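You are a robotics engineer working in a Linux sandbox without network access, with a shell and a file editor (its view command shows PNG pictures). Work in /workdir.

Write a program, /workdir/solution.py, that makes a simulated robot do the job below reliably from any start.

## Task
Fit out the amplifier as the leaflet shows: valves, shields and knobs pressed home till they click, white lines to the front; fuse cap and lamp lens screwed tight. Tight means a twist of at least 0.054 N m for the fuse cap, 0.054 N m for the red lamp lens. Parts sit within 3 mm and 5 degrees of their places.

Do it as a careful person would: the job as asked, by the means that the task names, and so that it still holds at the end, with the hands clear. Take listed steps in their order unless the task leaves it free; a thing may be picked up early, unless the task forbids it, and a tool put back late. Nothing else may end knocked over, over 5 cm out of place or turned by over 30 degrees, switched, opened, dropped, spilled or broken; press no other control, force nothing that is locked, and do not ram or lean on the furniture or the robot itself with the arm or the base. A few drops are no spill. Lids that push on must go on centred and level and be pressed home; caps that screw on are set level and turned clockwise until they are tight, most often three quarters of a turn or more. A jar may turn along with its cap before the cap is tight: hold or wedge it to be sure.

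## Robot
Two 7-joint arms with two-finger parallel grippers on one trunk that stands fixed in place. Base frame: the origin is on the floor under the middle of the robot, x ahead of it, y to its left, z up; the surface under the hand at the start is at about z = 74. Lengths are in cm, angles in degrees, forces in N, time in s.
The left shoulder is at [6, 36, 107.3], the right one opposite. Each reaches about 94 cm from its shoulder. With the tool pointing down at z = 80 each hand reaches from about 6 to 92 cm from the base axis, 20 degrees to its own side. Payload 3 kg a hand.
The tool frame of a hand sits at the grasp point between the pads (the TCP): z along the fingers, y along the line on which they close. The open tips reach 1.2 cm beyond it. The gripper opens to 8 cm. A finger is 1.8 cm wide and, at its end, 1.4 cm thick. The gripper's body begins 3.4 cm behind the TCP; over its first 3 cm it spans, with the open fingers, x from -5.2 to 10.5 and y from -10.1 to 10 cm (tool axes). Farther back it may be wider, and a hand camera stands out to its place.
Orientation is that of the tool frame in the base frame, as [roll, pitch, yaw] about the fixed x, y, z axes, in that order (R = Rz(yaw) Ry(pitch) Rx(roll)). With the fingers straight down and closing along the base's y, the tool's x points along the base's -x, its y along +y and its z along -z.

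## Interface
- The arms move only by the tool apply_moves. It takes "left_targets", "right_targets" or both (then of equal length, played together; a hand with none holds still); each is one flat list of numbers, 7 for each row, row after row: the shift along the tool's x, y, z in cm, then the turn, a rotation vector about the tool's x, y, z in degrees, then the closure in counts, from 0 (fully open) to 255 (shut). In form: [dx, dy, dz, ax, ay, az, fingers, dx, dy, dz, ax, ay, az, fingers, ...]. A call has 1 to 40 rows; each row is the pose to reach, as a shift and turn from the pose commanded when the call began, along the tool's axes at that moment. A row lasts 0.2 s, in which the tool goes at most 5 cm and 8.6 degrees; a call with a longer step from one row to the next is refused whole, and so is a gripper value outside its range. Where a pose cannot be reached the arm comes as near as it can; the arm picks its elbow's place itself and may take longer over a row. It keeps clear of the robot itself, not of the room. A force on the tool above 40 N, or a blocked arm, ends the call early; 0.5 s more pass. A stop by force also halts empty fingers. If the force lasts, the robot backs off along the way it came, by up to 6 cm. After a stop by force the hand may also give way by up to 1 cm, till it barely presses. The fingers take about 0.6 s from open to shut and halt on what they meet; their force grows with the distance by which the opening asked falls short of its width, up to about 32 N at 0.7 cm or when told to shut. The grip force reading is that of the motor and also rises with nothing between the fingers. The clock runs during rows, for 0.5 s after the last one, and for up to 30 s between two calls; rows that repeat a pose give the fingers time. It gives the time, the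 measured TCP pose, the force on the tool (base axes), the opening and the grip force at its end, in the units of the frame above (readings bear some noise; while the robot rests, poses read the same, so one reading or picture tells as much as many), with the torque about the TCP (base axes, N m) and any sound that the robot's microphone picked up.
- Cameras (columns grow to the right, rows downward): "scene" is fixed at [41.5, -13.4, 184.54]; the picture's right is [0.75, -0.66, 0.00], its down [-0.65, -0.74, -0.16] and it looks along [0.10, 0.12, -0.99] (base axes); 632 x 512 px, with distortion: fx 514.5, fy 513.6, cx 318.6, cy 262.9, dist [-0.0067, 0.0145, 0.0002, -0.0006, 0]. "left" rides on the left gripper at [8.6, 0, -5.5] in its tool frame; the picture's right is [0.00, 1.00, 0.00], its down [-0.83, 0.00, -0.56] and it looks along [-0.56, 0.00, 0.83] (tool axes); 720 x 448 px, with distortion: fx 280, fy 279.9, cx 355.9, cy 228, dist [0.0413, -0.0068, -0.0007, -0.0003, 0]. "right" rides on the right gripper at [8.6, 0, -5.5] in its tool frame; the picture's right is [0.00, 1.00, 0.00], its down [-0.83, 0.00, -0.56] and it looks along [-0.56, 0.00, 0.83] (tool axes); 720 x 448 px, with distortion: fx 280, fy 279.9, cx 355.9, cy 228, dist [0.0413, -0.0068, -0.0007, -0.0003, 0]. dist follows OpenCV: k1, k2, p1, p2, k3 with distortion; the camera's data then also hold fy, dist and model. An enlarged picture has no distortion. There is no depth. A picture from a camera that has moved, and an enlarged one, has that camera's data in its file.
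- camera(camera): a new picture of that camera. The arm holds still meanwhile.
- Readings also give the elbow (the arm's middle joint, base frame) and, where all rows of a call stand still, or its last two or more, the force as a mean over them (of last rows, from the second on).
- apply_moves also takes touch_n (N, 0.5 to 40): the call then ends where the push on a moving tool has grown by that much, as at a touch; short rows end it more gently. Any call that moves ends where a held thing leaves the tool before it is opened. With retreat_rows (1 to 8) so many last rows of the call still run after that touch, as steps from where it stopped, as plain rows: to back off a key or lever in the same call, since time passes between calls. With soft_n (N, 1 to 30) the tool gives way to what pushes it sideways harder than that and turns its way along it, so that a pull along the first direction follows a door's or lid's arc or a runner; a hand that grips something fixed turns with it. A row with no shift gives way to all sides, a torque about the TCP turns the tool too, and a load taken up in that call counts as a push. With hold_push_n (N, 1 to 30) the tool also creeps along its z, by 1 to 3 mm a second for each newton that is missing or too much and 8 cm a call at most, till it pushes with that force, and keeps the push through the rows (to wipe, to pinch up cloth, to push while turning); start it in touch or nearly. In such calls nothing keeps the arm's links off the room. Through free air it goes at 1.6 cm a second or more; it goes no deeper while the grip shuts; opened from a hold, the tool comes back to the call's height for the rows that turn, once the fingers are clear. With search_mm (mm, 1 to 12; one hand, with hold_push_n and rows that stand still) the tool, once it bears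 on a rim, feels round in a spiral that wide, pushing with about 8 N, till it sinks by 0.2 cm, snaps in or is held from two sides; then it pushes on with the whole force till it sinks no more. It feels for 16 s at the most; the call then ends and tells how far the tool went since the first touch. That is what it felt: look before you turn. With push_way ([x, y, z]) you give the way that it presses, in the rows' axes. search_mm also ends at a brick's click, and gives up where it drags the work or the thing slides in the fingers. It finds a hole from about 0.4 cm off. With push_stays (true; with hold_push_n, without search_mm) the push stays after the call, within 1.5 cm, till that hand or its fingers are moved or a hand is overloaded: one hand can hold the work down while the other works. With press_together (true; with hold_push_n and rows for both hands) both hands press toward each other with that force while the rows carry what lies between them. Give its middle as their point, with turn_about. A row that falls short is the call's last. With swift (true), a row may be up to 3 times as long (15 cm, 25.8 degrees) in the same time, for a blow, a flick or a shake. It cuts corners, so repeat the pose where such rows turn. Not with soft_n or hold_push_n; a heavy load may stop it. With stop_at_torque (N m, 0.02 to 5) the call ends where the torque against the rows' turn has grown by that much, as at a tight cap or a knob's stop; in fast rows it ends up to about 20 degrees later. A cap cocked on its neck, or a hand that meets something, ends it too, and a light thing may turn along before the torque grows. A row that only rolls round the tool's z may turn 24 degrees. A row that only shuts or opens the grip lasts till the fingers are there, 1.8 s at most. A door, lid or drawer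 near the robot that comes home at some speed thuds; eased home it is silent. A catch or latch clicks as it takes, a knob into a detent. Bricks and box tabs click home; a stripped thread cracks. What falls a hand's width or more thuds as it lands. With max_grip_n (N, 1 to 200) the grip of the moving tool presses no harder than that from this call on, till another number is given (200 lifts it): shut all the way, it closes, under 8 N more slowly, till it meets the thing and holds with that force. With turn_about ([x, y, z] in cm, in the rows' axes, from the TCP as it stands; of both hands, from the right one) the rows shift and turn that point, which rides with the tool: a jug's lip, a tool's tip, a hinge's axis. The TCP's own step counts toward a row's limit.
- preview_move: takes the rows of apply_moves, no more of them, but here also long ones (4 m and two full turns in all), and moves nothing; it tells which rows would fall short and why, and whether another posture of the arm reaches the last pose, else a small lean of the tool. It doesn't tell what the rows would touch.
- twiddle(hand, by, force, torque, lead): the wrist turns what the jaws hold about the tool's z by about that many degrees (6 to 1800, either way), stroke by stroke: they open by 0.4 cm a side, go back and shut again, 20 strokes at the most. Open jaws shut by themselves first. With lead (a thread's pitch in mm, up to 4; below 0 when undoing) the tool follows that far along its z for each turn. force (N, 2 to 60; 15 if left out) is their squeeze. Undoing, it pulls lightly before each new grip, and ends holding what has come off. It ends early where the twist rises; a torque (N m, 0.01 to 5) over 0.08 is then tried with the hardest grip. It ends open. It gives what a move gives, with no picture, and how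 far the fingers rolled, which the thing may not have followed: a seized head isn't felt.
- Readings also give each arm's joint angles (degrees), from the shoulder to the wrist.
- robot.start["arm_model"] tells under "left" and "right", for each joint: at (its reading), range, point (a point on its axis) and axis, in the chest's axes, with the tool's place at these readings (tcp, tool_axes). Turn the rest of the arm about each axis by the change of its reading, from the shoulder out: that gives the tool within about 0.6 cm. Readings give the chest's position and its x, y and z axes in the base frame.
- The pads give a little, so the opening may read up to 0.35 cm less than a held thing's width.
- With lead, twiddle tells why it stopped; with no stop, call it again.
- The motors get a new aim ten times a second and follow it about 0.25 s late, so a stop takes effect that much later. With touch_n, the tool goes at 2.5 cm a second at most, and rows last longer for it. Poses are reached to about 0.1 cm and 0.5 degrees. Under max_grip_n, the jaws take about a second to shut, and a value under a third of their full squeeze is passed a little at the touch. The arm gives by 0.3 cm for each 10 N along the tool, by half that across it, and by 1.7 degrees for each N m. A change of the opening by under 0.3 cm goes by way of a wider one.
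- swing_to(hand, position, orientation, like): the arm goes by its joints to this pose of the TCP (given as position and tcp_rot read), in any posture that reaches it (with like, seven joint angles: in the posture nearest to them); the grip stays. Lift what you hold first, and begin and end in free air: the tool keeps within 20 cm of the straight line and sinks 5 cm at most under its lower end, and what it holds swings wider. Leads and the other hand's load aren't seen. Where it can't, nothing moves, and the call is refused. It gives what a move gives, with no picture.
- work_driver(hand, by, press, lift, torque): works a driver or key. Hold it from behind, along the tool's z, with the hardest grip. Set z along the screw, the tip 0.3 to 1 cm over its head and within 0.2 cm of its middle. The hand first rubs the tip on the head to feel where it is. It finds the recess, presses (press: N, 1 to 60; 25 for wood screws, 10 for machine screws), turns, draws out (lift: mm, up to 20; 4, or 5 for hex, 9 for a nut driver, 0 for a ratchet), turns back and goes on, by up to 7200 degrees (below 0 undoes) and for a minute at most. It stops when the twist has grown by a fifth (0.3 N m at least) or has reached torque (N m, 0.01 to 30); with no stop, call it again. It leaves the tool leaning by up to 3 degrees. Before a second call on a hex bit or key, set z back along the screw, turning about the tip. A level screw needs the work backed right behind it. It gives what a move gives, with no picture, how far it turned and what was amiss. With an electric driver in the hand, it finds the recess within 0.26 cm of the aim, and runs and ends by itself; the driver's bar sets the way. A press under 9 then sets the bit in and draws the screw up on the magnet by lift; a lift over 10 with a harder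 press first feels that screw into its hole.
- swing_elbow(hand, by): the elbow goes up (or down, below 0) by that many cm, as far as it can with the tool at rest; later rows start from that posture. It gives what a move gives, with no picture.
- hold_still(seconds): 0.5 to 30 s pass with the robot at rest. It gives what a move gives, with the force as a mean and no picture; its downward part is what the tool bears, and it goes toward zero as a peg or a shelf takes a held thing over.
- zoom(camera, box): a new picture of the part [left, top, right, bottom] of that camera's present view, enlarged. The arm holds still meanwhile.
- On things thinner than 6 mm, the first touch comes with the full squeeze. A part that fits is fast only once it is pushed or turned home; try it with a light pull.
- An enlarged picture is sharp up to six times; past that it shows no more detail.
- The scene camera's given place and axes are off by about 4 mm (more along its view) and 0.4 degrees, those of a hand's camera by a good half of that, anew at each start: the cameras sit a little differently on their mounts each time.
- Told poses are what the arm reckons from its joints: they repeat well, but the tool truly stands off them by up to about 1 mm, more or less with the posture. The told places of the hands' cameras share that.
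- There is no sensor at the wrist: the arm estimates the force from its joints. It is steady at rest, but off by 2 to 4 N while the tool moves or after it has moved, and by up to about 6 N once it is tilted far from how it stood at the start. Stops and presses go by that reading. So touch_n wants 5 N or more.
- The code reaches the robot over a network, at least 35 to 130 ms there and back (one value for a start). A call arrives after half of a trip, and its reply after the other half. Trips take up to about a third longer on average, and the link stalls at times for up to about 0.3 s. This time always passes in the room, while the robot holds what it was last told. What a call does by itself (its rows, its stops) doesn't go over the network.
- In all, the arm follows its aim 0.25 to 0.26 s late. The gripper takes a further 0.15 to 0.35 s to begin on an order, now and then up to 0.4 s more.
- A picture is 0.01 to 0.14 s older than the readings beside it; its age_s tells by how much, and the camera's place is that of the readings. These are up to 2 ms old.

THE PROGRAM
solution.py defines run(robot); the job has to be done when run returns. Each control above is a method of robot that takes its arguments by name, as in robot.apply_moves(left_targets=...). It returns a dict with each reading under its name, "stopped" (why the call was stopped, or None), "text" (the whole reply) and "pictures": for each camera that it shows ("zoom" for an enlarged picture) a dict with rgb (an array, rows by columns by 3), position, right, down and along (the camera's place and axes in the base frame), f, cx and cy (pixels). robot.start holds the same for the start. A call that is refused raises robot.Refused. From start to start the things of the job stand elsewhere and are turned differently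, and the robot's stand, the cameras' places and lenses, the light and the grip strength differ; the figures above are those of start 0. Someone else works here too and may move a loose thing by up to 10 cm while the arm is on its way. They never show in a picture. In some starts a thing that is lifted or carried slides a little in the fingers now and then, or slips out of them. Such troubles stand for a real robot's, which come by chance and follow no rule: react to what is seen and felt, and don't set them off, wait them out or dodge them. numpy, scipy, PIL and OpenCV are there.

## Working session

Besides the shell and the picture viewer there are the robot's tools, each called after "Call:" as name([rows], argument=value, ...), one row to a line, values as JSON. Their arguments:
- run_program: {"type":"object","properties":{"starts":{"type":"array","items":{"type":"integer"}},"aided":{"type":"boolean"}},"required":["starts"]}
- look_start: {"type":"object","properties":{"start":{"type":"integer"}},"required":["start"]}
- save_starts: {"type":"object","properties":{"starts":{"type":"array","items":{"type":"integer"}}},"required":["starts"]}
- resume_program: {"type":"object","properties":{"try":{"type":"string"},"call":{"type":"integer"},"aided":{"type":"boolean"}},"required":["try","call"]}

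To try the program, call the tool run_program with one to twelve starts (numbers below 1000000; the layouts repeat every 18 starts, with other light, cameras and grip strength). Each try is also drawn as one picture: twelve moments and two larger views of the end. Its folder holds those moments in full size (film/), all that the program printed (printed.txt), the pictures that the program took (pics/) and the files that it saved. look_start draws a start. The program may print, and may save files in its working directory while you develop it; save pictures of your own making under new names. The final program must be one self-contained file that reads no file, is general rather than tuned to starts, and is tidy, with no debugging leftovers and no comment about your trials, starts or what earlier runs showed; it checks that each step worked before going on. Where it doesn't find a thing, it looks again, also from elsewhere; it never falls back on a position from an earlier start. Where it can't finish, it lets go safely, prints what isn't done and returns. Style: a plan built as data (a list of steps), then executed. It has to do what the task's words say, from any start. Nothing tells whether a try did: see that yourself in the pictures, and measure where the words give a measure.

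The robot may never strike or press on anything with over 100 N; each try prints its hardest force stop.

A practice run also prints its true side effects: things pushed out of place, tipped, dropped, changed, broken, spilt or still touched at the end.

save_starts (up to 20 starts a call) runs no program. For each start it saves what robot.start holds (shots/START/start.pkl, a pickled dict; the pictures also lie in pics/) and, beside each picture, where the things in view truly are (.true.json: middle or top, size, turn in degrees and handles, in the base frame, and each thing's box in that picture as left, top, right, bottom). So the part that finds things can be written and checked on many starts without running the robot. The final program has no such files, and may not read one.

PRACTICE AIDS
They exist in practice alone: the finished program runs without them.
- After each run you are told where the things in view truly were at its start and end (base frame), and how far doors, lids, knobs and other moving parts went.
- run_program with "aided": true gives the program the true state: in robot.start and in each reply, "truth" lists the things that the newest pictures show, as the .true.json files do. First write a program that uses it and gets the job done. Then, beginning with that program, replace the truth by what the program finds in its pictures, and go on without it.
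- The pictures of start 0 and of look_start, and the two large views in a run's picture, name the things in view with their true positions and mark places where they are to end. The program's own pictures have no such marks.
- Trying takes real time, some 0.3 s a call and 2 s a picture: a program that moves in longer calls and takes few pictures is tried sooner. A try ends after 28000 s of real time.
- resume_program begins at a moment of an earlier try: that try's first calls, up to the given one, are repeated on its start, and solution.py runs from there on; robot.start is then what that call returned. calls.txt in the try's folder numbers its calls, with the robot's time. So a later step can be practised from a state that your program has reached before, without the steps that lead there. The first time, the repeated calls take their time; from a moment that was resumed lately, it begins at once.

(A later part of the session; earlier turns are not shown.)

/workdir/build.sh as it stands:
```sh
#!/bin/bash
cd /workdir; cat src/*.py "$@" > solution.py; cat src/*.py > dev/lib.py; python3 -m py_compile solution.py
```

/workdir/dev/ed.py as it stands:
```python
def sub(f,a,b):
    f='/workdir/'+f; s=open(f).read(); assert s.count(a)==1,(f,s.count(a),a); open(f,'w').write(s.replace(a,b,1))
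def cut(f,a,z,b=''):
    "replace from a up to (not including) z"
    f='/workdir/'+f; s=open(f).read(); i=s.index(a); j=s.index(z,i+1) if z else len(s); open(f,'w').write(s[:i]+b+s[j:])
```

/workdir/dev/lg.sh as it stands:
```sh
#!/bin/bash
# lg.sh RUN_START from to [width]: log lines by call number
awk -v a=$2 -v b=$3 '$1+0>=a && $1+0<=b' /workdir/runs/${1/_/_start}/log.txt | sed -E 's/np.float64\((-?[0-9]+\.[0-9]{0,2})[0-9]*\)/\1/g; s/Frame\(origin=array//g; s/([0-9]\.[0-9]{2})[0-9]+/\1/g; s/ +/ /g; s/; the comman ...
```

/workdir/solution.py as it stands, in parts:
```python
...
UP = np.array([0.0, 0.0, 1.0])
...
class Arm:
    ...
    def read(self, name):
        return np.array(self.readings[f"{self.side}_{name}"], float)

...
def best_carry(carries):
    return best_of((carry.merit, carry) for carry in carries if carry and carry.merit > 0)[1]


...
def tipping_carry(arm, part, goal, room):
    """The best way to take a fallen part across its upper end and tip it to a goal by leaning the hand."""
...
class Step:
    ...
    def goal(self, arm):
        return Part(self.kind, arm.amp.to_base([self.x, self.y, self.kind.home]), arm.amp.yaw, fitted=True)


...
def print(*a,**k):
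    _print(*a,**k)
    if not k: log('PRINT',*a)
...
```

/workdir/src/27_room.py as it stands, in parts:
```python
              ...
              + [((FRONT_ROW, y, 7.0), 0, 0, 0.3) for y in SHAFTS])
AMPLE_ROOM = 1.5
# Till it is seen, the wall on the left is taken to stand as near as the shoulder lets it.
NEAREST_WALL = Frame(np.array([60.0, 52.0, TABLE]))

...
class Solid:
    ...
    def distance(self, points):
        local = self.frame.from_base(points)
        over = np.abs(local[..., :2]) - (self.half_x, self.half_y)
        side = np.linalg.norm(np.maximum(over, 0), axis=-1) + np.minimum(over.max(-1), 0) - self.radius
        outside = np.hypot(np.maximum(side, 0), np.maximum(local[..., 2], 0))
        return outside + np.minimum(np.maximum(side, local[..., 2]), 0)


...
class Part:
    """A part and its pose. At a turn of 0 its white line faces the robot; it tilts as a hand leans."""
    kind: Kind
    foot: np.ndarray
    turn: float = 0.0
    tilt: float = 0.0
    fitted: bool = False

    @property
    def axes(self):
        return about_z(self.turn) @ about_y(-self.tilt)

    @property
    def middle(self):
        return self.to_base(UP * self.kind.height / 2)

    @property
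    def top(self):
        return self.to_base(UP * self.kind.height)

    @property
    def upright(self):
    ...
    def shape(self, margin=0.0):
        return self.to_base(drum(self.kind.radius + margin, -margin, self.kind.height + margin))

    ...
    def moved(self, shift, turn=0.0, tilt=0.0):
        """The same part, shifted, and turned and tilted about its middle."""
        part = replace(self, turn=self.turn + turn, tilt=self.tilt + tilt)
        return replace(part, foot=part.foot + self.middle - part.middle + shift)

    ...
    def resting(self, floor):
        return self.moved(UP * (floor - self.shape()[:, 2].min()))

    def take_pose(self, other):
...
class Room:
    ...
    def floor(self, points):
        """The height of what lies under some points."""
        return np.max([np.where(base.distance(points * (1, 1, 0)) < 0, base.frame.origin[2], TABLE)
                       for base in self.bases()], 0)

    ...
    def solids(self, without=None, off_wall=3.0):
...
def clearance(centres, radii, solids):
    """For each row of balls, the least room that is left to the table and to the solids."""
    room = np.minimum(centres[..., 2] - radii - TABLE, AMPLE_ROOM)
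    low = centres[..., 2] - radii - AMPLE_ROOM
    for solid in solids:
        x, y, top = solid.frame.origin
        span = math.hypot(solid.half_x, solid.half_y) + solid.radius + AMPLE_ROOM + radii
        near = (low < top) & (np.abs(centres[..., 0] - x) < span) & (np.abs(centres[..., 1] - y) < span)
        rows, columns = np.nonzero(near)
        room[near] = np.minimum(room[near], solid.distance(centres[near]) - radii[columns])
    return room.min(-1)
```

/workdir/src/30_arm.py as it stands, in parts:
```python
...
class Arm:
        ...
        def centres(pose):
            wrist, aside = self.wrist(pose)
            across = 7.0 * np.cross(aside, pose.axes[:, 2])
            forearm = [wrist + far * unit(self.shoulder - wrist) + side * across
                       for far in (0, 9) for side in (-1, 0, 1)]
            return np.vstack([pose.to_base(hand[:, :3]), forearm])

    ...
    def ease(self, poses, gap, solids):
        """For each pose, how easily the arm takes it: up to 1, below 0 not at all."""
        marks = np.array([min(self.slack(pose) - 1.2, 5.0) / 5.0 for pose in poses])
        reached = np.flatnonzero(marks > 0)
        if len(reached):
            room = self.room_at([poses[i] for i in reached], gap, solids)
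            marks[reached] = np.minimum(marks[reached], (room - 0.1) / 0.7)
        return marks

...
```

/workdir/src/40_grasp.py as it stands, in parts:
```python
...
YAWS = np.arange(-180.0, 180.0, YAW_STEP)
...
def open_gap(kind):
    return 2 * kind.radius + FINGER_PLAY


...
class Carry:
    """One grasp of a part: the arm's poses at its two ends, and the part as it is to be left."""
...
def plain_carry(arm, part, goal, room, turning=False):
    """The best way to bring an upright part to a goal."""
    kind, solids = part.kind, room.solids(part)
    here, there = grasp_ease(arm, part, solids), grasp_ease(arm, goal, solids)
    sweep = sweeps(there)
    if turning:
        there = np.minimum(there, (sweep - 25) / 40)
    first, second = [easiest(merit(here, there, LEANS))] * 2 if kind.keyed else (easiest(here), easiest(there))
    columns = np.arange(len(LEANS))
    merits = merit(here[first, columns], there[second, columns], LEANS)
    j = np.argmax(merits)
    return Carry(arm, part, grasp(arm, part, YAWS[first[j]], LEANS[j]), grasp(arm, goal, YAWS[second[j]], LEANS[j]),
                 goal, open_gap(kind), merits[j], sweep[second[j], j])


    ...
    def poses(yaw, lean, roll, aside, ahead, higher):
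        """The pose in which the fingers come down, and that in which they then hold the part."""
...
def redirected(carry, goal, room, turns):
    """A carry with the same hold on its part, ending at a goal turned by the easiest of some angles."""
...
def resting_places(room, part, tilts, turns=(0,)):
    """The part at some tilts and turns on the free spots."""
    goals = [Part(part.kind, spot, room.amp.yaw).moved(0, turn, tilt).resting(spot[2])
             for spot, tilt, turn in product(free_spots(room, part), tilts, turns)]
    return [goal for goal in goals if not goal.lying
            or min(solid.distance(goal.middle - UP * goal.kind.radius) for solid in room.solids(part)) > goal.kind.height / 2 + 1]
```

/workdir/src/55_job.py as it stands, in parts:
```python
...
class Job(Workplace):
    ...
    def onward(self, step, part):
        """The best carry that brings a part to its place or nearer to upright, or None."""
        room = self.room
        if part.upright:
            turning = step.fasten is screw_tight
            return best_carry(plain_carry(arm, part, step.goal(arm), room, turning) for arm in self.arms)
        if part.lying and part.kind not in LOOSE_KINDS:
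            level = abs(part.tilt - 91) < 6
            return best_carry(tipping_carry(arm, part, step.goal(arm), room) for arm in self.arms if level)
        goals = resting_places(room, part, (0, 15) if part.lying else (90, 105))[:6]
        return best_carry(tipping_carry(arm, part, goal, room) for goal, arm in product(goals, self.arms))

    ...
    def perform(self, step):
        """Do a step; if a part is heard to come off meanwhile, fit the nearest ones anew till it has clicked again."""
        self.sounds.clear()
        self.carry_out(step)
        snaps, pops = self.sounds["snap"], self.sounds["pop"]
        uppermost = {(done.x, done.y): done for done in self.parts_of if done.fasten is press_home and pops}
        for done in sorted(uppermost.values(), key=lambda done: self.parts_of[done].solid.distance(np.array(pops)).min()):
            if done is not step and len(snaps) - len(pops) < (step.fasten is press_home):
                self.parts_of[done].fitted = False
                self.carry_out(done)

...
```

```bash
cd /workdir/dev && export OMP_NUM_THREADS=1 OPENBLAS_NUM_THREADS=1 && python3 - <<'E'
from ed import *
sub('src/27_room.py','''    @property
    def solid(self):''','''    @property
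    def level(self):
        return abs(self.tilt - LEVEL_TILT) < 6

    @property
    def solid(self):''')
sub('src/27_room.py','''        return self.moved(UP * (floor - self.shape()[:, 2].min()))
''','''        borne = self.moved(0, 0, LEVEL_TILT - self.tilt) if self.level else self
        return self.moved(UP * (floor - borne.shape()[:, 2].min()))
''')
sub('src/27_room.py','AMPLE_ROOM = 1.5\n','AMPLE_ROOM = 1.5\nLEVEL_TILT = 91.0       # a part that lies flat dips a little toward its top\n')
sub('src/55_job.py','''            level = abs(part.tilt - 91) < 6
            return best_carry(tipping_carry(arm, part, step.goal(arm), room) for arm in self.arms if level)''','''            return best_carry(tipping_carry(arm, part, step.goal(arm), room) for arm in self.arms if part.level)''')
E
cd .. && ./build.sh && awk 'length>120 {print FILENAME": "FNR": "$0}' src/*.py; python3 -m pyflakes solution.py 2>&1 | head; python3 - <<'E'
import ast,re
s=open('/workdir/solution.py').read(); t=ast.parse(s)
names=set()
for n in ast.walk(t):
    if isinstance(n,(ast.FunctionDef,ast.ClassDef)): names.add(n.name)
    if isinstance(n,ast.Name) and isinstance(n.ctx,ast.Store): names.add(n.id)
    if isinstance(n,ast.Attribute) and isinstance(n.ctx,ast.Store): names.add(n.attr)
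    if isinstance(n,ast.alias): names.add(n.asname or n.name)
    if isinstance(n,ast.arg): names.add(n.arg)
print([n for n in names if len(re.findall(r'\b'+n+r'\b',s))<2])
for f in ast.walk(t):
    if isinstance(f,ast.FunctionDef):
        st={n.id for n in ast.walk(f) if isinstance(n,ast.Name) and isinstance(n.ctx,ast.Store)}|{a.arg for a in f.args.args}
        ld={n.id for n in ast.walk(f) if isinstance(n,ast.Name) and isinstance(n.ctx,ast.Load)}
        u=st-ld-{'_','self'}
        if u: print(f.name,u)
E
```

```text
src/30_arm.py: 170:         batches = (np.array([centres(pose) for pose in poses[first:first + 200]]) for first in range(0, len(poses), 200))
src/40_grasp.py: 172:                 carries.append(redirected(Carry(arm, part, pick, pick, start, open_gap(kind), mark), goal, room, YAWS[::3]))
src/40_grasp.py: 193:             or min(solid.distance(goal.middle - UP * goal.kind.radius) for solid in room.solids(part)) > goal.kind.height / 2 + 1]
src/50_job.py: 138:         explained = [part.shape(0.4) for some, others in ((self.first_parts, room.parts), (room.parts, self.first_parts))
src/50_job.py: 154:         point = guess.moved(0, 0, 90 - guess.tilt).resting(max(guess.shape()[:, 2].min(), room.floor(guess.middle))).middle
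src/55_job.py: 189:         for done in sorted(uppermost.values(), key=lambda done: self.parts_of[done].solid.distance(np.array(pops)).min()):
python3.13: No module named pyflakes
[]
clearance {'rows'}
```

```bash
cd /workdir/dev && export OMP_NUM_THREADS=1 OPENBLAS_NUM_THREADS=1 && python3 - <<'E'
from ed import *
sub('src/27_room.py','''        rows, columns = np.nonzero(near)
        room[near] = np.minimum(room[near], solid.distance(centres[near]) - radii[columns])''','''        room[near] = np.minimum(room[near], solid.distance(centres[near]) - radii[np.nonzero(near)[1]])''')
sub('src/30_arm.py','''        batches = (np.array([centres(pose) for pose in poses[first:first + 200]]) for first in range(0, len(poses), 200))
        return np.concatenate([clearance(batch, np.r_[hand[:, 3], [6.0] * 6], solids) for batch in batches])''','''        radii = np.r_[hand[:, 3], [6.0] * 6]
        return np.concatenate([clearance(np.array([centres(pose) for pose in poses[first:first + 200]]), radii, solids)
                               for first in range(0, len(poses), 200)])''')
sub('src/40_grasp.py','''                carries.append(redirected(Carry(arm, part, pick, pick, start, open_gap(kind), mark), goal, room, YAWS[::3]))''','''                lift = Carry(arm, part, pick, pick, start, open_gap(kind), mark)
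                carries.append(redirected(lift, goal, room, YAWS[::3]))''')
sub('src/40_grasp.py','''    return [goal for goal in goals if not goal.lying
            or min(solid.distance(goal.middle - UP * goal.kind.radius) for solid in room.solids(part)) > goal.kind.height / 2 + 1]''','''    return [goal for goal in goals if not goal.lying
            or min(solid.distance(goal.middle - UP * kind.radius) for solid in solids) > kind.height / 2 + 1]''')
sub('src/40_grasp.py','''    goals = [Part(part.kind, spot, room.amp.yaw)''','''    kind, solids = part.kind, room.solids(part)
    goals = [Part(kind, spot, room.amp.yaw)''')
sub('src/50_job.py','''        room = self.room
        explained = [part.shape(0.4) for some, others in ((self.first_parts, room.parts), (room.parts, self.first_parts))
''','''        room, first = self.room, self.first_parts
        explained = [part.shape(0.4) for some, others in ((first, room.parts), (room.parts, first))
''')
sub('src/50_job.py','''        point = guess.moved(0, 0, 90 - guess.tilt).resting(max(guess.shape()[:, 2].min(), room.floor(guess.middle))).middle
''','''        bottom = max(guess.shape()[:, 2].min(), room.floor(guess.middle))
        point = guess.moved(0, 0, 90 - guess.tilt).resting(bottom).middle
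''')
sub('src/55_job.py','''        snaps, pops = self.sounds["snap"], self.sounds["pop"]
        uppermost = {(done.x, done.y): done for done in self.parts_of if done.fasten is press_home and pops}
        for done in sorted(uppermost.values(), key=lambda done: self.parts_of[done].solid.distance(np.array(pops)).min()):
            if done is not step and len(snaps) - len(pops) < (step.fasten is press_home):
                self.parts_of[done].fitted = False
''','''        snaps, pops, parts_of = self.sounds["snap"], self.sounds["pop"], self.parts_of
        uppermost = {(done.x, done.y): done for done in parts_of if done.fasten is press_home and pops}
        for done in sorted(uppermost.values(), key=lambda done: parts_of[done].solid.distance(np.array(pops)).min()):
            if done is not step and len(snaps) - len(pops) < (step.fasten is press_home):
                parts_of[done].fitted = False
''')
E
cd .. && ./build.sh dev/d1.py && awk 'length>120 {print FILENAME": "FNR}' src/*.py; (FAST=1 timeout 400 python3 dev/mock.py 15 2>&1 | tail -4) & (FAST=1 timeout 400 python3 dev/mock.py 5 0.15 3 2>&1 | tail -8); wait
```

```text
All parts are fitted.
15 clock 1335 {'swings': 6, 'wall': 15.4, 'over': {'r7': 11}} MB 226
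   [mock drop preamp valve [-24.6 -41.4   1.1] 391 90.0 ]
Trouble with the preamp valve: the right hand was held up (slip).
   [mock drop preamp valve [-11.9  12.7   1.1] -71 90.0 ]
Trouble with the preamp valve: the left hand was held up (slip).
   [mock drop shield [ 10.3 -29.7   1.5] 25 90.0 ]
Trouble with the shield: the right hand was held up (slip).
All parts are fitted.
5 clock 2485 {'swings': 24, 'wall': 18.0, 'over': {'l7': 7}} MB 278
```

Call:
run_program(starts=[48,49,50,51,52,53,54,55,56,57])

```text
start 48: the program ran to its end; ended at 1948 s after 1265 calls; force stops 0; side effects: none; picture: runs/030_start48/film.png
truly, at the start (base frame, cm): fuse middle [51.0, 39.4, 75.9], turned -98.0 degrees; small preamp valve middle [55.2, 38.9, 77.7], turned -98.0 degrees; valve shield middle [69.7, -18.3, 76.9], turned -63.0 degrees; small preamp valve middle [62.1, 38.0, 77.7], turned -98.0 degrees; valve shield middle [88.6, -19.5, 76.9], turned -119.0 degrees; small preamp valve middle [69.1, 37.0, 77.7], turned -98.0 degrees; valve shield middle [88.7, -26.2, 76.9], turned -67.0 degrees; black power valve middle [61.7, 44.1, 79.5], turned -98.0 degrees; black power valve middle [68.7, 43.1, 79.5], turned -98.0 degrees; red rectifier valve middle [54.8, 45.0, 78.7], turned -98.0 degrees; cream knob middle [52.7, -6.0, 74.8], turned -21.0 degrees; cream knob middle [55.3, -21.0, 74.8], turned -93.0 degrees; cream knob middle [57.2, -25.3, 74.8], turned -120.0 degrees; cream knob middle [50.9, -13.3, 74.8], turned -105.0 degrees; cream knob middle [62.9, -18.4, 74.8], turned -74.0 degrees; fuse cap middle [52.0, -0.1, 75.0], turned -69.0 degrees
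truly, at the end (base frame, cm): small preamp valve middle [65.4, 23.0, 82.3], turned -91.0 degrees; valve shield middle [65.4, 23.0, 82.7], turned 173.0 degrees; small preamp valve middle [65.4, 17.6, 82.3], turned -90.0 degrees; valve shield middle [65.4, 12.2, 82.7], turned -13.0 degrees; small preamp valve middle [65.4, 12.2, 82.3], turned -91.0 degrees; valve shield middle [65.4, 17.6, 82.7], turned -22.0 degrees; black power valve middle [65.5, 6.3, 84.8], turned -90.0 degrees; black power valve middle [65.4, 0.6, 84.8], turned -91.0 degrees; red rectifier valve middle [65.5, -5.1, 84.0], turned -89.0 degrees; cream knob middle [59.1, 23.0, 80.7], turned -91.0 degrees; cream knob middle [59.1, 4.2, 80.7], turned -90.0 degrees; cream knob middle [59.1, 8.9, 80.7], turned -90.0 degrees; cream knob middle [59.1, 13.6, 80.7], turned -90.0 degrees; cream knob middle [59.1, 18.3, 80.7], turned -90.0 degrees; fuse cap middle [59.1, -5.2, 82.2], turned -29.0 degrees; red lamp lens middle [59.1, -0.5, 81.0], turned 174.0 degrees
Trouble with the lamp lens: the fingers did not close on it.
All parts are fitted.

start 49: the program ran to its end; ended at 2522 s after 1570 calls; force stops 0; side effects: none; picture: runs/030_start49/film.png
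truly, at the start (base frame, cm): fuse middle [57.9, 17.0, 75.9], turned -82.0 degrees; small preamp valve middle [62.1, 17.6, 77.7], turned -82.0 degrees; valve shield middle [71.4, -30.0, 76.9], turned -76.0 degrees; small preamp valve middle [69.0, 18.6, 77.7], turned -82.0 degrees; valve shield middle [81.2, -31.6, 76.9], turned -125.0 degrees; small preamp valve middle [76.0, 19.6, 77.7], turned -82.0 degrees; valve shield middle [78.1, -37.4, 76.9], turned -63.0 degrees; black power valve middle [67.0, 24.4, 79.5], turned -82.0 degrees; black power valve middle [73.9, 25.4, 79.5], turned -82.0 degrees; red rectifier valve middle [60.1, 23.4, 78.7], turned -82.0 degrees; cream knob middle [54.5, -27.9, 74.8], turned -116.0 degrees; cream knob middle [58.8, -38.3, 74.8], turned -77.0 degrees; cream knob middle [57.9, -34.2, 74.8], turned 88.0 degrees; cream knob middle [75.8, -31.3, 74.8], turned -87.0 degrees; cream knob middle [59.6, -28.1, 74.8], turned -104.0 degrees; fuse cap middle [44.6, -19.0, 75.0], turned 39.0 degrees
truly, at the end (base frame, cm): small preamp valve middle [65.4, 8.0, 82.4], turned -91.0 degrees; valve shield middle [65.4, 8.0, 82.7], turned -69.0 degrees; small preamp valve middle [65.4, 2.6, 82.3], turned -90.0 degrees; valve shield middle [65.4, -2.8, 82.7], turned 35.0 degrees; small preamp valve middle [65.4, -2.8, 82.3], turned -90.0 degrees; valve shield middle [65.4, 2.6, 82.7], turned -6.0 degrees; black power valve middle [65.5, -8.7, 84.8], turned -91.0 degrees; black power valve middle [65.4, -14.4, 84.8], turned -91.0 degrees; red rectifier valve middle [65.4, -20.1, 84.0], turned -90.0 degrees; cream knob middle [59.1, -1.4, 80.7], turned -90.0 degrees; cream knob middle [59.1, 3.3, 80.7], turned -90.0 degrees; cream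 knob middle [59.1, 8.0, 80.7], turned -93.0 degrees; cream knob middle [59.1, -10.8, 80.7], turned -87.0 degrees; cream knob middle [59.1, -6.1, 80.7], turned -91.0 degrees; fuse cap middle [59.0, -20.2, 82.2], turned 89.0 degrees; red lamp lens middle [59.1, -15.5, 81.0], turned -180.0 degrees
Trouble with the fuse cap: it is not where it was seen.
Trouble with the knob: it is not where it was seen.
All parts are fitted.

start 50: the program ran to its end; ended at 1946 s after 1285 calls; force stops 0; side effects: none; picture: runs/030_start50/film.png
truly, at the start (base frame, cm): fuse middle [53.3, 22.5, 75.9], turned -55.0 degrees; small preamp valve middle [56.7, 24.9, 77.7], turned -55.0 degrees; valve shield middle [75.7, -22.0, 76.9], turned -76.0 degrees; small preamp valve middle [62.5, 29.0, 77.7], turned -55.0 degrees; valve shield middle [65.7, -35.8, 76.9], turned -62.0 degrees; small preamp valve middle [68.2, 33.0, 77.7], turned -55.0 degrees; valve shield middle [72.1, -32.2, 76.9], turned -72.0 degrees; black power valve middle [58.0, 33.2, 79.5], turned -55.0 degrees; black power valve middle [63.8, 37.2, 79.5], turned -55.0 degrees; red rectifier valve middle [52.3, 29.2, 78.7], turned -55.0 degrees; cream knob middle [57.5, -22.3, 74.8], turned -93.0 degrees; cream knob middle [52.8, -30.2, 74.8], turned -102.0 degrees; cream knob middle [59.5, -28.8, 74.8], turned 134.0 degrees; cream knob middle [69.8, -25.0, 74.8], turned -71.0 degrees; cream knob middle [64.9, -29.9, 74.8], turned -166.0 degrees; fuse cap middle [89.2, -20.7, 75.0], turned 159.0 degrees
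truly, at the end (base frame, cm): small preamp valve middle [65.4, 13.0, 82.4], turned -91.0 degrees; valve shield middle [65.4, 7.6, 82.7], turned -93.0 degrees; small preamp valve middle [65.4, 7.6, 82.4], turned -89.0 degrees; valve shield middle [65.4, 2.2, 82.7], turned -96.0 degrees; small preamp valve middle [65.4, 2.2, 82.4], turned -90.0 degrees; valve shield middle [65.4, 13.0, 82.7], turned 149.0 degrees; black power valve middle [65.4, -3.7, 84.8], turned -90.0 degrees; black power valve middle [65.4, -9.4, 84.8], turned -90.0 degrees; red rectifier valve middle [65.4, -15.1, 84.0], turned -90.0 degrees; cream knob middle [59.1, -5.8, 80.7], turned -89.0 degrees; cream knob middle [59.1, 3.6, 80.7], turned -90.0 degrees; cream knob middle [59.1, 8.3, 80.7], turned -91.0 degrees; cream knob middle [59.1, -1.1, 80.7], turned -89.0 degrees; cream knob middle [59.1, 13.0, 80.7], turned -89.0 degrees; fuse cap middle [59.1, -15.2, 82.2], turned -176.0 degrees; red lamp lens middle [59.1, -10.5, 81.0], turned -10.0 degrees
Trouble with the knob: it is not where it was seen.
All parts are fitted.

start 51: the program ran to its end; ended at 1984 s after 1309 calls; force stops 0; side effects: none; picture: runs/030_start51/film.png
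truly, at the start (base frame, cm): fuse middle [55.8, 19.1, 75.9], turned -79.0 degrees; small preamp valve middle [60.0, 19.9, 77.7], turned -79.0 degrees; valve shield middle [86.2, -29.4, 76.9], turned -68.0 degrees; small preamp valve middle [66.8, 21.3, 77.7], turned -79.0 degrees; valve shield middle [84.3, -36.9, 76.9], turned -118.0 degrees; small preamp valve middle [73.7, 22.6, 77.7], turned -79.0 degrees; valve shield middle [77.9, -30.8, 76.9], turned -127.0 degrees; black power valve middle [64.5, 26.9, 79.5], turned -79.0 degrees; black power valve middle [71.4, 28.3, 79.5], turned -79.0 degrees; red rectifier valve middle [57.6, 25.6, 78.7], turned -79.0 degrees; cream knob middle [48.9, -21.3, 74.8], turned -61.0 degrees; cream knob middle [53.4, -38.6, 74.8], turned -111.0 degrees; cream knob middle [50.3, -30.3, 74.8], turned -68.0 degrees; cream knob middle [69.8, -33.2, 74.8], turned 107.0 degrees; cream knob middle [60.2, -30.8, 74.8], turned -106.0 degrees; fuse cap middle [78.7, -37.0, 75.0], turned -2.0 degrees
truly, at the end (base frame, cm): small preamp valve middle [65.4, 8.0, 82.4], turned -91.0 degrees; valve shield middle [65.4, -2.8, 82.7], turned -36.0 degrees; small preamp valve middle [65.4, 2.6, 82.4], turned -89.0 degrees; valve shield middle [65.4, 2.6, 82.7], turned -84.0 degrees; small preamp valve middle [65.4, -2.8, 82.4], turned -90.0 degrees; valve shield middle [65.4, 8.0, 82.7], turned -106.0 degrees; black power valve middle [65.4, -8.7, 84.8], turned -90.0 degrees; black power valve middle [65.4, -14.4, 84.8], turned -90.0 degrees; red rectifier valve middle [65.4, -20.1, 84.0], turned -90.0 degrees; cream knob middle [59.1, 8.0, 80.7], turned -92.0 degrees; cream knob middle [59.1, 3.3, 80.7], turned -90.0 degrees; cream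 knob middle [59.1, -1.4, 80.7], turned -90.0 degrees; cream knob middle [59.1, -6.1, 80.7], turned -89.0 degrees; cream knob middle [59.1, -10.8, 80.7], turned -89.0 degrees; fuse cap middle [59.1, -20.2, 82.2], turned 39.0 degrees; red lamp lens middle [59.1, -15.5, 81.0], turned -140.0 degrees
Trouble with the lamp lens: it is not where it was seen.
All parts are fitted.

start 52: the program ran to its end; ended at 2241 s after 1453 calls; force stops 0; side effects: none; picture: runs/030_start52/film.png
truly, at the start (base frame, cm): fuse middle [59.3, 26.4, 75.9], turned -80.0 degrees; small preamp valve middle [63.4, 27.1, 77.7], turned -80.0 degrees; valve shield middle [81.3, -13.4, 76.9], turned -94.0 degrees; small preamp valve middle [70.3, 28.3, 77.7], turned -80.0 degrees; valve shield middle [82.7, -25.3, 76.9], turned -86.0 degrees; small preamp valve middle [77.2, 29.5, 77.7], turned -80.0 degrees; valve shield middle [75.0, -38.0, 76.9], turned -82.0 degrees; black power valve middle [68.1, 34.0, 79.5], turned -80.0 degrees; black power valve middle [75.0, 35.2, 79.5], turned -80.0 degrees; red rectifier valve middle [61.2, 32.8, 78.7], turned -80.0 degrees; cream knob middle [58.3, -21.0, 74.8], turned -97.0 degrees; cream knob middle [70.5, -36.5, 74.8], turned -109.0 degrees; cream knob middle [60.8, -39.5, 74.8], turned -94.0 degrees; cream knob middle [67.5, -21.5, 74.8], turned -71.0 degrees; cream knob middle [64.6, -29.8, 74.8], turned -49.0 degrees; fuse cap middle [82.3, -36.7, 75.0], turned -68.0 degrees
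truly, at the end (base frame, cm): fuse middle [59.1, -15.2, 81.2], turned -39.0 degrees; valve shield middle [65.4, 2.2, 82.7], turned 86.0 degrees; valve shield middle [65.4, 7.6, 82.7], turned -130.0 degrees; valve shield middle [65.4, 13.0, 82.7], turned 138.0 degrees; black power valve middle [65.5, -3.7, 84.8], turned -90.0 degrees; black power valve middle [65.4, -9.4, 84.8], turned -91.0 degrees; red rectifier valve middle [65.4, -15.1, 84.0], turned -90.0 degrees; cream knob middle [59.1, -5.8, 80.7], turned -90.0 degrees; cream knob middle [59.1, 8.3, 80.7], turned -91.0 degrees; cream knob middle [59.1, 3.6, 80.7], turned -90.0 degrees; cream knob middle [59.1, -1.1, 80.7], turned -89.0 degrees; cream knob middle [59.1, 13.0, 80.7], turned -90.0 degrees; fuse cap middle [59.1, -15.2, 82.2], turned -27.0 degrees; red lamp lens middle [59.1, -10.5, 81.0], turned 157.0 degrees; red jack plug middle [61.2, -43.3, 74.7], turned -90.0 degrees; red jack plug middle [61.2, -47.7, 74.7], turned -90.0 degrees
All parts are fitted.

start 53: the program ran to its end; ended at 1772 s after 1160 calls; force stops 0; side effects: none; picture: runs/030_start53/film.png
truly, at the start (base frame, cm): fuse middle [58.2, 26.2, 75.9], turned -76.0 degrees; small preamp valve middle [62.2, 27.2, 77.7], turned -76.0 degrees; valve shield middle [80.7, -25.8, 76.9], turned 97.0 degrees; small preamp valve middle [69.0, 29.0, 77.7], turned -76.0 degrees; valve shield middle [71.4, -33.3, 76.9], turned -95.0 degrees; small preamp valve middle [75.8, 30.7, 77.7], turned -76.0 degrees; valve shield middle [69.1, -39.0, 76.9], turned -110.0 degrees; black power valve middle [66.4, 34.5, 79.5], turned -76.0 degrees; black power valve middle [73.1, 36.2, 79.5], turned -76.0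 degrees; red rectifier valve middle [59.6, 32.7, 78.7], turned -76.0 degrees; cream knob middle [50.2, -14.0, 74.8], turned -113.0 degrees; cream knob middle [49.4, -30.2, 74.8], turned -33.0 degrees; cream knob middle [59.7, -27.3, 74.8], turned 7.0 degrees; cream knob middle [57.5, -22.6, 74.8], turned -120.0 degrees; cream knob middle [65.8, -30.8, 74.8], turned -85.0 degrees; fuse cap middle [83.8, -33.3, 75.0], turned 130.0 degrees
truly, at the end (base frame, cm): fuse middle [59.1, -15.2, 81.2], turned -65.0 degrees; small preamp valve middle [65.4, 13.0, 82.4], turned -91.0 degrees; valve shield middle [65.4, 2.2, 82.7], turned 143.0 degrees; small preamp valve middle [65.4, 7.6, 82.3], turned -89.0 degrees; valve shield middle [65.4, 13.0, 82.7], turned 111.0 degrees; small preamp valve middle [65.4, 2.2, 82.3], turned -90.0 degrees; valve shield middle [65.4, 7.6, 82.7], turned -74.0 degrees; black power valve middle [65.5, -3.7, 84.8], turned -90.0 degrees; black power valve middle [65.5, -9.4, 84.8], turned -91.0 degrees; red rectifier valve middle [65.4, -15.1, 84.0], turned -90.0 degrees; cream knob middle [59.1, -1.1, 80.7], turned -89.0 degrees; cream knob middle [59.1, 13.0, 80.7], turned -92.0 degrees; cream knob middle [59.1, 3.6, 80.7], turned -91.0 degrees; cream knob middle [59.1, -5.8, 80.7], turned -90.0 degrees; cream knob middle [59.1, 8.3, 80.7], turned -89.0 degrees; fuse cap middle [59.1, -15.2, 82.2], turned 172.0 degrees
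All parts are fitted.

start 54: the program ran to its end; ended at 3581 s after 2001 calls; force stops 2, the hardest at 40 N; side effects: none; picture: runs/030_start54/film.png
truly, at the start (base frame, cm): fuse middle [56.8, 22.5, 75.9], turned -63.0 degrees; small preamp valve middle [60.6, 24.4, 77.7], turned -63.0 degrees; valve shield middle [82.2, -23.2, 76.9], turned -94.0 degrees; small preamp valve middle [66.8, 27.6, 77.7], turned -63.0 degrees; valve shield middle [72.0, -21.9, 76.9], turned -81.0 degrees; small preamp valve middle [73.1, 30.8, 77.7], turned -63.0 degrees; valve shield middle [74.5, -28.1, 76.9], turned -112.0 degrees; black power valve middle [63.0, 32.4, 79.5], turned -63.0 degrees; black power valve middle [69.3, 35.6, 79.5], turned -63.0 degrees; red rectifier valve middle [56.8, 29.2, 78.7], turned -63.0 degrees; cream knob middle [61.3, -21.5, 74.8], turned -93.0 degrees; cream knob middle [45.7, -24.4, 74.8], turned 25.0 degrees; cream knob middle [51.8, -25.1, 74.8], turned -71.0 degrees; cream knob middle [60.0, -26.5, 74.8], turned -57.0 degrees; cream knob middle [65.3, -21.7, 74.8], turned -58.0 degrees; fuse cap middle [92.6, -26.7, 75.0], turned -88.0 degrees
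truly, at the end (base frame, cm): small preamp valve middle [65.4, 2.2, 82.4], turned -93.0 degrees; valve shield middle [65.4, 2.2, 82.7], turned 130.0 degrees; small preamp valve middle [65.4, 13.0, 82.3], turned -89.0 degrees; valve shield middle [65.4, 7.6, 82.7], turned -90.0 degrees; small preamp valve middle [65.4, 7.6, 82.4], turned -90.0 degrees; valve shield middle [65.4, 13.0, 82.7], turned -112.0 degrees; black power valve middle [65.4, -3.7, 84.8], turned -90.0 degrees; black power valve middle [65.4, -9.4, 84.8], turned -91.0 degrees; red rectifier valve middle [65.4, -15.1, 84.0], turned -90.0 degrees; cream knob middle [59.1, 13.0, 80.7], turned -92.0 degrees; cream knob middle [59.1, 8.3, 80.7], turned -90.0 degrees; cream knob middle [59.1, 3.6, 80.7], turned -90.0 degrees; cream knob middle [59.1, -1.1, 80.7], turned -90.0 degrees; fuse cap middle [59.1, -15.2, 82.2], turned -109.0 degrees; red lamp lens middle [59.1, -10.5, 81.0], turned 107.0 degrees; amplifier chassis middle [66.0, -1.0, 80.0], turned -90.0 degrees
Trouble with the preamp valve: the left hand was held up (stopped in row 9 (left hand): the held thing left the tool; the commanded pose is now the measured one).
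Trouble with the lamp lens: it is not where it was seen.
Trouble with the knob: the right hand was held up (stopped in row 2 (right hand): the force on the tool passed its limit at 40 N (the readings are from after the stop); the commanded pose is now the measured one).
Trouble with the knob: the right hand was held up (stopped in row 21 (right hand): the held thing left the tool; the commanded pose is now the measured one).
Trouble with the knob: none is seen.
Trouble with the knob: none is seen.
CRASH SystemError('watchdog')

start 55: the program ran to its end; ended at 2130 s after 1397 calls; force stops 0; side effects: none; picture: runs/030_start55/film.png
truly, at the start (base frame, cm): fuse middle [62.6, 30.7, 75.9], turned -119.0 degrees; small preamp valve middle [66.3, 28.7, 77.7], turned -119.0 degrees; valve shield middle [79.1, -25.8, 76.9], turned -109.0 degrees; small preamp valve middle [72.4, 25.3, 77.7], turned -119.0 degrees; valve shield middle [71.0, -23.6, 76.9], turned 17.0 degrees; small preamp valve middle [78.5, 21.9, 77.7], turned -119.0 degrees; valve shield middle [87.2, -32.2, 76.9], turned -90.0 degrees; black power valve middle [74.3, 31.1, 79.5], turned -119.0 degrees; black power valve middle [80.4, 27.7, 79.5], turned -119.0 degrees; red rectifier valve middle [68.1, 34.5, 78.7], turned -119.0 degrees; cream knob middle [58.8, -25.5, 74.8], turned -107.0 degrees; cream knob middle [50.8, -29.0, 74.8], turned -115.0 degrees; cream knob middle [69.8, -39.7, 74.8], turned 96.0 degrees; cream knob middle [60.3, -21.1, 74.8], turned -85.0 degrees; cream knob middle [59.9, -29.3, 74.8], turned -90.0 degrees; fuse cap middle [65.2, -31.6, 75.0], turned 70.0 degrees
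truly, at the end (base frame, cm): small preamp valve middle [65.4, 13.0, 82.4], turned -91.0 degrees; valve shield middle [65.4, 13.0, 82.7], turned -30.0 degrees; small preamp valve middle [65.4, 7.6, 82.4], turned -89.0 degrees; valve shield middle [65.4, 7.6, 82.7], turned 43.0 degrees; small preamp valve middle [65.4, 2.2, 82.3], turned -90.0 degrees; valve shield middle [65.4, 2.2, 82.7], turned -50.0 degrees; black power valve middle [65.4, -3.7, 84.8], turned -90.0 degrees; black power valve middle [65.4, -9.4, 84.8], turned -90.0 degrees; red rectifier valve middle [65.4, -15.1, 84.0], turned -90.0 degrees; cream knob middle [59.1, -1.1, 80.7], turned -89.0 degrees; cream knob middle [59.1, 13.0, 80.7], turned -92.0 degrees; cream knob middle [59.1, 3.6, 80.7], turned -91.0 degrees; cream knob middle [59.1, -5.8, 80.7], turned -90.0 degrees; cream knob middle [59.1, 8.3, 80.7], turned -89.0 degrees; fuse cap middle [59.1, -15.2, 82.2], turned 130.0 degrees; red lamp lens middle [59.1, -10.5, 81.0], turned 54.0 degrees
Trouble with the fuse cap: it is not where it was seen.
All parts are fitted.

start 56: the program ran to its end; ended at 1974 s after 1286 calls; force stops 0; side effects: none; picture: runs/030_start56/film.png
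truly, at the start (base frame, cm): fuse middle [64.6, 27.6, 75.9], turned -71.0 degrees; small preamp valve middle [68.6, 29.0, 77.7], turned -71.0 degrees; valve shield middle [72.5, -18.6, 76.9], turned -107.0 degrees; small preamp valve middle [75.2, 31.2, 77.7], turned -71.0 degrees; valve shield middle [78.6, -24.0, 76.9], turned -110.0 degrees; small preamp valve middle [81.9, 33.5, 77.7], turned -71.0 degrees; valve shield middle [83.7, -32.4, 76.9], turned -88.0 degrees; black power valve middle [72.2, 36.5, 79.5], turned -71.0 degrees; black power valve middle [78.8, 38.8, 79.5], turned -71.0 degrees; red rectifier valve middle [65.5, 34.3, 78.7], turned -71.0 degrees; cream knob middle [54.2, -17.9, 74.8], turned -114.0 degrees; cream knob middle [55.1, -21.9, 74.8], turned -88.0 degrees; cream knob middle [61.9, -24.9, 74.8], turned -100.0 degrees; cream knob middle [58.6, -17.7, 74.8], turned 82.0 degrees; cream knob middle [67.9, -21.0, 74.8], turned -106.0 degrees; fuse cap middle [48.6, -11.0, 75.0], turned -121.0 degrees
truly, at the end (base frame, cm): fuse middle [59.1, -10.2, 81.2], turned -94.0 degrees; small preamp valve middle [65.4, 18.0, 82.3], turned -91.0 degrees; valve shield middle [65.4, 7.2, 82.7], turned -111.0 degrees; valve shield middle [65.4, 12.6, 82.7], turned -35.0 degrees; valve shield middle [65.4, 18.0, 82.7], turned -14.0 degrees; black power valve middle [65.4, 1.3, 84.8], turned -90.0 degrees; black power valve middle [65.4, -4.4, 84.8], turned -90.0 degrees; red rectifier valve middle [65.4, -10.1, 84.0], turned -89.0 degrees; cream knob middle [59.1, 3.9, 80.7], turned -90.0 degrees; cream knob middle [59.1, 8.6, 80.7], turned -90.0 degrees; cream knob middle [59.1, 13.3, 80.7], turned -89.0 degrees; cream knob middle [59.1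, -0.8, 80.7], turned -90.0 degrees; cream knob middle [59.1, 18.0, 80.7], turned -90.0 degrees; fuse cap middle [59.1, -10.2, 82.2], turned -76.0 degrees; red lamp lens middle [59.1, -5.5, 81.0], turned 141.0 degrees; red jack plug middle [61.2, -38.3, 74.7], turned -90.0 degrees
All parts are fitted.

start 57: the program ran to its end; ended at 1838 s after 1226 calls; force stops 0; side effects: none; picture: runs/030_start57/film.png
truly, at the start (base frame, cm): fuse middle [67.0, 36.3, 75.9], turned -112.0 degrees; small preamp valve middle [70.9, 34.7, 77.7], turned -112.0 degrees; valve shield middle [84.8, -16.8, 76.9], turned -90.0 degrees; small preamp valve middle [77.3, 32.0, 77.7], turned -112.0 degrees; valve shield middle [81.7, -26.9, 76.9], turned -73.0 degrees; small preamp valve middle [83.8, 29.4, 77.7], turned -112.0 degrees; valve shield middle [85.5, -32.6, 76.9], turned -115.0 degrees; black power valve middle [78.5, 38.0, 79.5], turned -112.0 degrees; black power valve middle [85.0, 35.4, 79.5], turned -112.0 degrees; red rectifier valve middle [72.0, 40.7, 78.7], turned -112.0 degrees; cream knob middle [74.3, -24.1, 74.8], turned -118.0 degrees; cream knob middle [55.1, -16.2, 74.8], turned -114.0 degrees; cream knob middle [52.8, -21.5, 74.8], turned -97.0 degrees; cream knob middle [69.0, -19.0, 74.8], turned -46.0 degrees; cream knob middle [67.6, -29.3, 74.8], turned -59.0 degrees; fuse cap middle [67.0, -24.3, 75.0], turned 111.0 degrees
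truly, at the end (base frame, cm): small preamp valve middle [70.4, 18.0, 82.4], turned -91.0 degrees; valve shield middle [70.4, 7.2, 82.7], turned -40.0 degrees; small preamp valve middle [70.4, 12.6, 82.4], turned -89.0 degrees; valve shield middle [70.4, 18.0, 82.7], turned -23.0 degrees; small preamp valve middle [70.4, 7.2, 82.4], turned -89.0 degrees; valve shield middle [70.4, 12.6, 82.7], turned -60.0 degrees; black power valve middle [70.4, 1.3, 84.8], turned -90.0 degrees; black power valve middle [70.4, -4.4, 84.8], turned -89.0 degrees; red rectifier valve middle [70.4, -10.1, 84.0], turned -90.0 degrees; cream knob middle [64.1, 13.3, 80.7], turned -89.0 degrees; cream knob middle [64.1, 8.6, 80.7], turned -90.0 degrees; cream knob middle [64.1, 18.0, 80.7], turned -89.0 degrees; cream knob middle [64.1, -0.8, 80.7], turned -91.0 degrees; cream knob middle [64.1, 3.9, 80.7], turned -91.0 degrees; fuse cap middle [64.1, -10.2, 82.2], turned 136.0 degrees; red lamp lens middle [64.1, -5.5, 81.0], turned -113.0 degrees
All parts are fitted.
```

```bash
cd /workdir; dev/lg.sh 029_902 0 0; dev/lg.sh 030_54 70 2100 230 | grep -E "PARTS|FETCH|RAISE|PRINT|EXAM|REPLAN|pop|thud|stopped|gap|AGAIN" | grep -v "PRINT Trouble" | awk '$1<80 || $1>880' | cut -c1-230
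```

```text
72 PARTS eld[ 74.4 -28.1]/0 eld[ 71.9 -22. ]/0 eld[ 82.1 -23.2]/0 nob[ 45.7 -24.3]/111 nob[ 51.8 -25.1]/17 nob[ 59.9 -26.4]/37 nob[ 61.2 -21.5]/-4 nob[ 65.3 -21.6]/33 cap[ 92.6 -26.9]/0 ens[ 78. -12.]/0
72 FETCH preamp valve left m2.3 [60.56 24.41 75.1 ] turn 27 yaw -58>-85 lean 0 roll 0 open 3.0 tilt 0>0 -> [65.38 12.98 79.7 ] t=134
79 gap 2.04 41.0 [ 23. 31. -10. 124. 11. 26. -53.]
899 AGAIN 91 [([66.02, -1.01, 74. ]), yaw=0.17), ([65.99, -1.02, 74. ]), yaw=0.03)] ([60.56, 24.41, 74. ]), yaw=27.03)
914 EXAMINE 96 lamp l[ 78.05 -12.05 75. ] turn 0 tilt 0 => 1.09 lamp l[ 78.17 -12.05 75. ] turn 0 tilt 0 []
914 FETCH lamp lens right m1.8 [ 78.17 -12.05 74. ] turn 0 yaw 14>-1 lean -8 roll -5 open 8.0 tilt 0>0 -> [ 44.02 -42.03 74. ] t=1526
941 gap 1.58 41.1 [18. 72. -6. 47. 12. 69. -3.]
952 FETCH lamp lens right m1.3 [ 44.02 -42.03 74. ] turn -15 yaw -15>185 lean -30 roll 0 open 2.6 tilt 0>0 -> [ 59.15 -10.53 80. ] t=1605
966 gap 1.67 40.7 [ 13. 28. -21. 135. 17. 50. -8.]
1143 ! ['stopped in row 3 (right hand): the torque grew by the amount asked']
1144 ! ['stopped in row 4 (right hand): the torque grew by the amount asked']
1147 FETCH knob right m2.0 [ 45.65 -24.35 74. ] turn 111 yaw 71>-40 lean 0 roll 0 open 3.0 tilt 0>0 -> [59.08 12.97 79.9 ] t=1912
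1162 gap 1.95 41.2 [ 19. 23. -2. 150. 2. 7. -62.]
1190 ! ['heard: pop']
1209 ! ['heard: pop']
1227 FETCH knob right m2.1 [ 51.8 -25.1 74. ] turn 17 yaw 192>175 lean 0 roll 0 open 3.0 tilt 0>0 -> [59.09 8.27 79.9 ] t=2021
1235 gap 1.93 40.9 [ -1. 28. 11. 139. -21. 14. -164.]
1274 FETCH knob right m2.0 [ 59.9 -26.45 74. ] turn 37 yaw 37>0 lean 10 roll 0 open 3.0 tilt 0>0 -> [59.1 3.57 79.9 ] t=2090
1277 REPLAN 3.04 0.1 [ 17. 26. -7. 127. 7. 26. -32.]
1277 FETCH knob right m2.0 [ 60.04 -26.44 74. ] turn 33 yaw 38>5 lean 10 roll 0 open 3.0 tilt 0>0 -> [59.1 3.57 79.9 ] t=2102
1291 gap 1.93 41.0 [ 7. 33. 4. 130. 16. 8. -43.]
1324 ! ['heard: pop']
1342 ! ['heard: pop']
1360 FETCH knob right m1.9 [ 61.25 -21.5 74. ] turn -4 yaw 56>85 lean 30 roll 0 open 3.0 tilt 0>0 -> [ 44.01 -36.03 74. ] t=2206
1374 ! ['stopped in row 1 (right hand): the force on the tool passed its limit at 40 N (the readings are from after the stop)']
1374 gap 1.98 41.1 [-26. 46. 41. 128. 38. -6. -92.]
1375 ! ['stopped in row 2 (right hand): the force on the tool passed its limit at 40 N (the readings are from after the stop)']
1375 RAISE the right hand was held up (stopped in row 2 (right hand): the force on the tool passed its limit at 40 N (the readings are from after the stop))
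1428 AGAIN 125 [([66.02, -1.01, 74. ]), yaw=0.17), ([65.99, -1.02, 74. ]), yaw=0.03)] ([60.56, 24.41, 74. ]), yaw=27.03)
1445 EXAMINE 130 knob[ 61.26 -21.47 74.8 ] turn -5 tilt 0 => 0.99 knob[ 61.33 -21.4 74.8 ] turn -8 tilt 0 []
1445 FETCH knob right m1.7 [ 65.3 -21.65 74. ] turn 33 yaw -67>0 lean -40 roll 0 open 3.0 tilt 0>0 -> [ 44.01 -36.03 74. ] t=2361
1460 gap 1.95 41.1 [ 18. 49. -15. 97. 57. 66. 34.]
1473 FETCH knob right m2.0 [ 44.01 -36.03 74. ] turn 100 yaw -70>190 lean 0 roll 0 open 3.0 tilt 0>0 -> [59.12 -1.13 79.9 ] t=2411
1480 gap 1.97 41.2 [ 14. 21. -7. 154. 31. 5. 46.]
1533 ! ['heard: pop']
1552 FETCH knob right m2.2 [ 61.33 -21.4 74. ] turn -8 yaw 82>110 lean 10 roll 0 open 3.0 tilt 0>0 -> [ 44.01 -36.03 74. ] t=2532
1559 gap 1.91 41.3 [ 18. 36. -2. 121. 29. 22. -96.]
1561 ! ['stopped in row 21 (right hand): the held thing left the tool']
1561 RAISE the right hand was held up (stopped in row 21 (right hand): the held thing left the tool)
1600 AGAIN 149 [([66.02, -1.01, 74. ]), yaw=0.17), ([65.99, -1.02, 74. ]), yaw=0.03)] ([60.56, 24.41, 74. ]), yaw=27.03)
1615 EXAMINE 154 knob[ 44.01 -36.03 74.8 ] turn 20 tilt 0 => -0.04 knob[ 43.26 -34.38 75.85] turn 20 tilt 180 []
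1630 EXAMINE 159 knob[ 61.07 -21.23 74.8 ] turn -5 tilt 0 => 0.05 knob[ 60.55 -21.75 74.16] turn 268 tilt 105 []
1646 EXAMINE 164 knob[65.37 -0.76 80.4 ] turn 0 tilt 0 => 0.30 knob[66.35 -1.06 80.66] turn 8 tilt 88 []
1665 EXAMINE 169 knob[65.09 -6.66 80.4 ] turn 0 tilt 0 => 0.30 knob[63.07 -5.23 80.4 ] turn 0 tilt 180 []
1677 EXAMINE 174 knob[ 72.17 -19.07 74.8 ] turn 0 tilt 0 => 0.35 knob[ 74.2 -16.9 80.06] turn 276 tilt 102 []
1694 EXAMINE 179 knob[ 74.16 -25.07 74.8 ] turn 0 tilt 0 => -0.03 knob[ 76.04 -23.65 74.27] turn 0 tilt 180 []
1710 EXAMINE 184 knob[65.25 4.86 80.4 ] turn 0 tilt 0 => 0.30 knob[66.45 5.53 81.63] turn 111 tilt 90 []
1731 EXAMINE 189 knob[ 65.17 -12.44 80.4 ] turn 0 tilt 0 => 0.31 knob[ 64.65 -11.84 80.79] turn 161 tilt 78 []
1748 EXAMINE 194 knob[63.96 35.26 76.6 ] turn 0 tilt 0 => 0.40 knob[62.99 34.36 75.81] turn 112 tilt 90 []
1765 EXAMINE 199 knob[60.35 19.75 74.8 ] turn 0 tilt 0 => 0.42 knob[57.58 21.32 75.74] turn 204 tilt 105 []
1765 RAISE the part is not found again
1765 RAISE none is seen
1804 AGAIN 212 [([66.02, -1.01, 74. ]), yaw=0.17), ([65.99, -1.02, 74. ]), yaw=0.03)] ([60.56, 24.41, 74. ]), yaw=27.03)
1851 EXAMINE 227 knob[65.39 -0.74 80.4 ] turn 0 tilt 0 => 0.28 knob[66.29 -1.04 80.66] turn 8 tilt 88 []
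1868 EXAMINE 232 knob[65.07 -6.67 80.4 ] turn 0 tilt 0 => 0.30 knob[63.04 -5.17 80.4 ] turn 0 tilt 180 []
1880 EXAMINE 237 knob[ 72.16 -19.08 74.8 ] turn 0 tilt 0 => 0.36 knob[ 74.26 -16.91 79.46] turn 269 tilt 105 []
1897 EXAMINE 242 knob[ 74.13 -25.09 74.8 ] turn 0 tilt 0 => -0.03 knob[ 76.01 -23.97 74.8 ] turn 0 tilt 180 []
1910 EXAMINE 246 knob[55.4 2.65 74.8 ] turn 0 tilt 0 => 0.16 knob[55.1 3.1 73.15] turn 0 tilt 180 []
1927 EXAMINE 251 knob[ 65.28 -12.42 80.4 ] turn 0 tilt 0 => 0.26 knob[ 64.98 -11.59 80.83] turn 262 tilt 74 []
1942 EXAMINE 256 knob[65.17 4.83 80.4 ] turn 0 tilt 0 => 0.30 knob[66.37 5.58 81.63] turn 110 tilt 85 []
1955 EXAMINE 261 knob[60.65 19.9 74.8 ] turn 0 tilt 0 => 0.36 knob[58.4 21.33 74.84] turn 118 tilt 86 []
1968 EXAMINE 266 knob[58.55 19.9 74.8 ] turn 0 tilt 0 => 0.48 knob[57.5 21.25 75.66] turn 203 tilt 92 []
1983 EXAMINE 271 knob[63.8 35.32 76.6 ] turn 0 tilt 0 => 0.38 knob[62.6 34.12 76.86] turn 122 tilt 95 []
1983 RAISE the part is not found again
1983 RAISE none is seen
```

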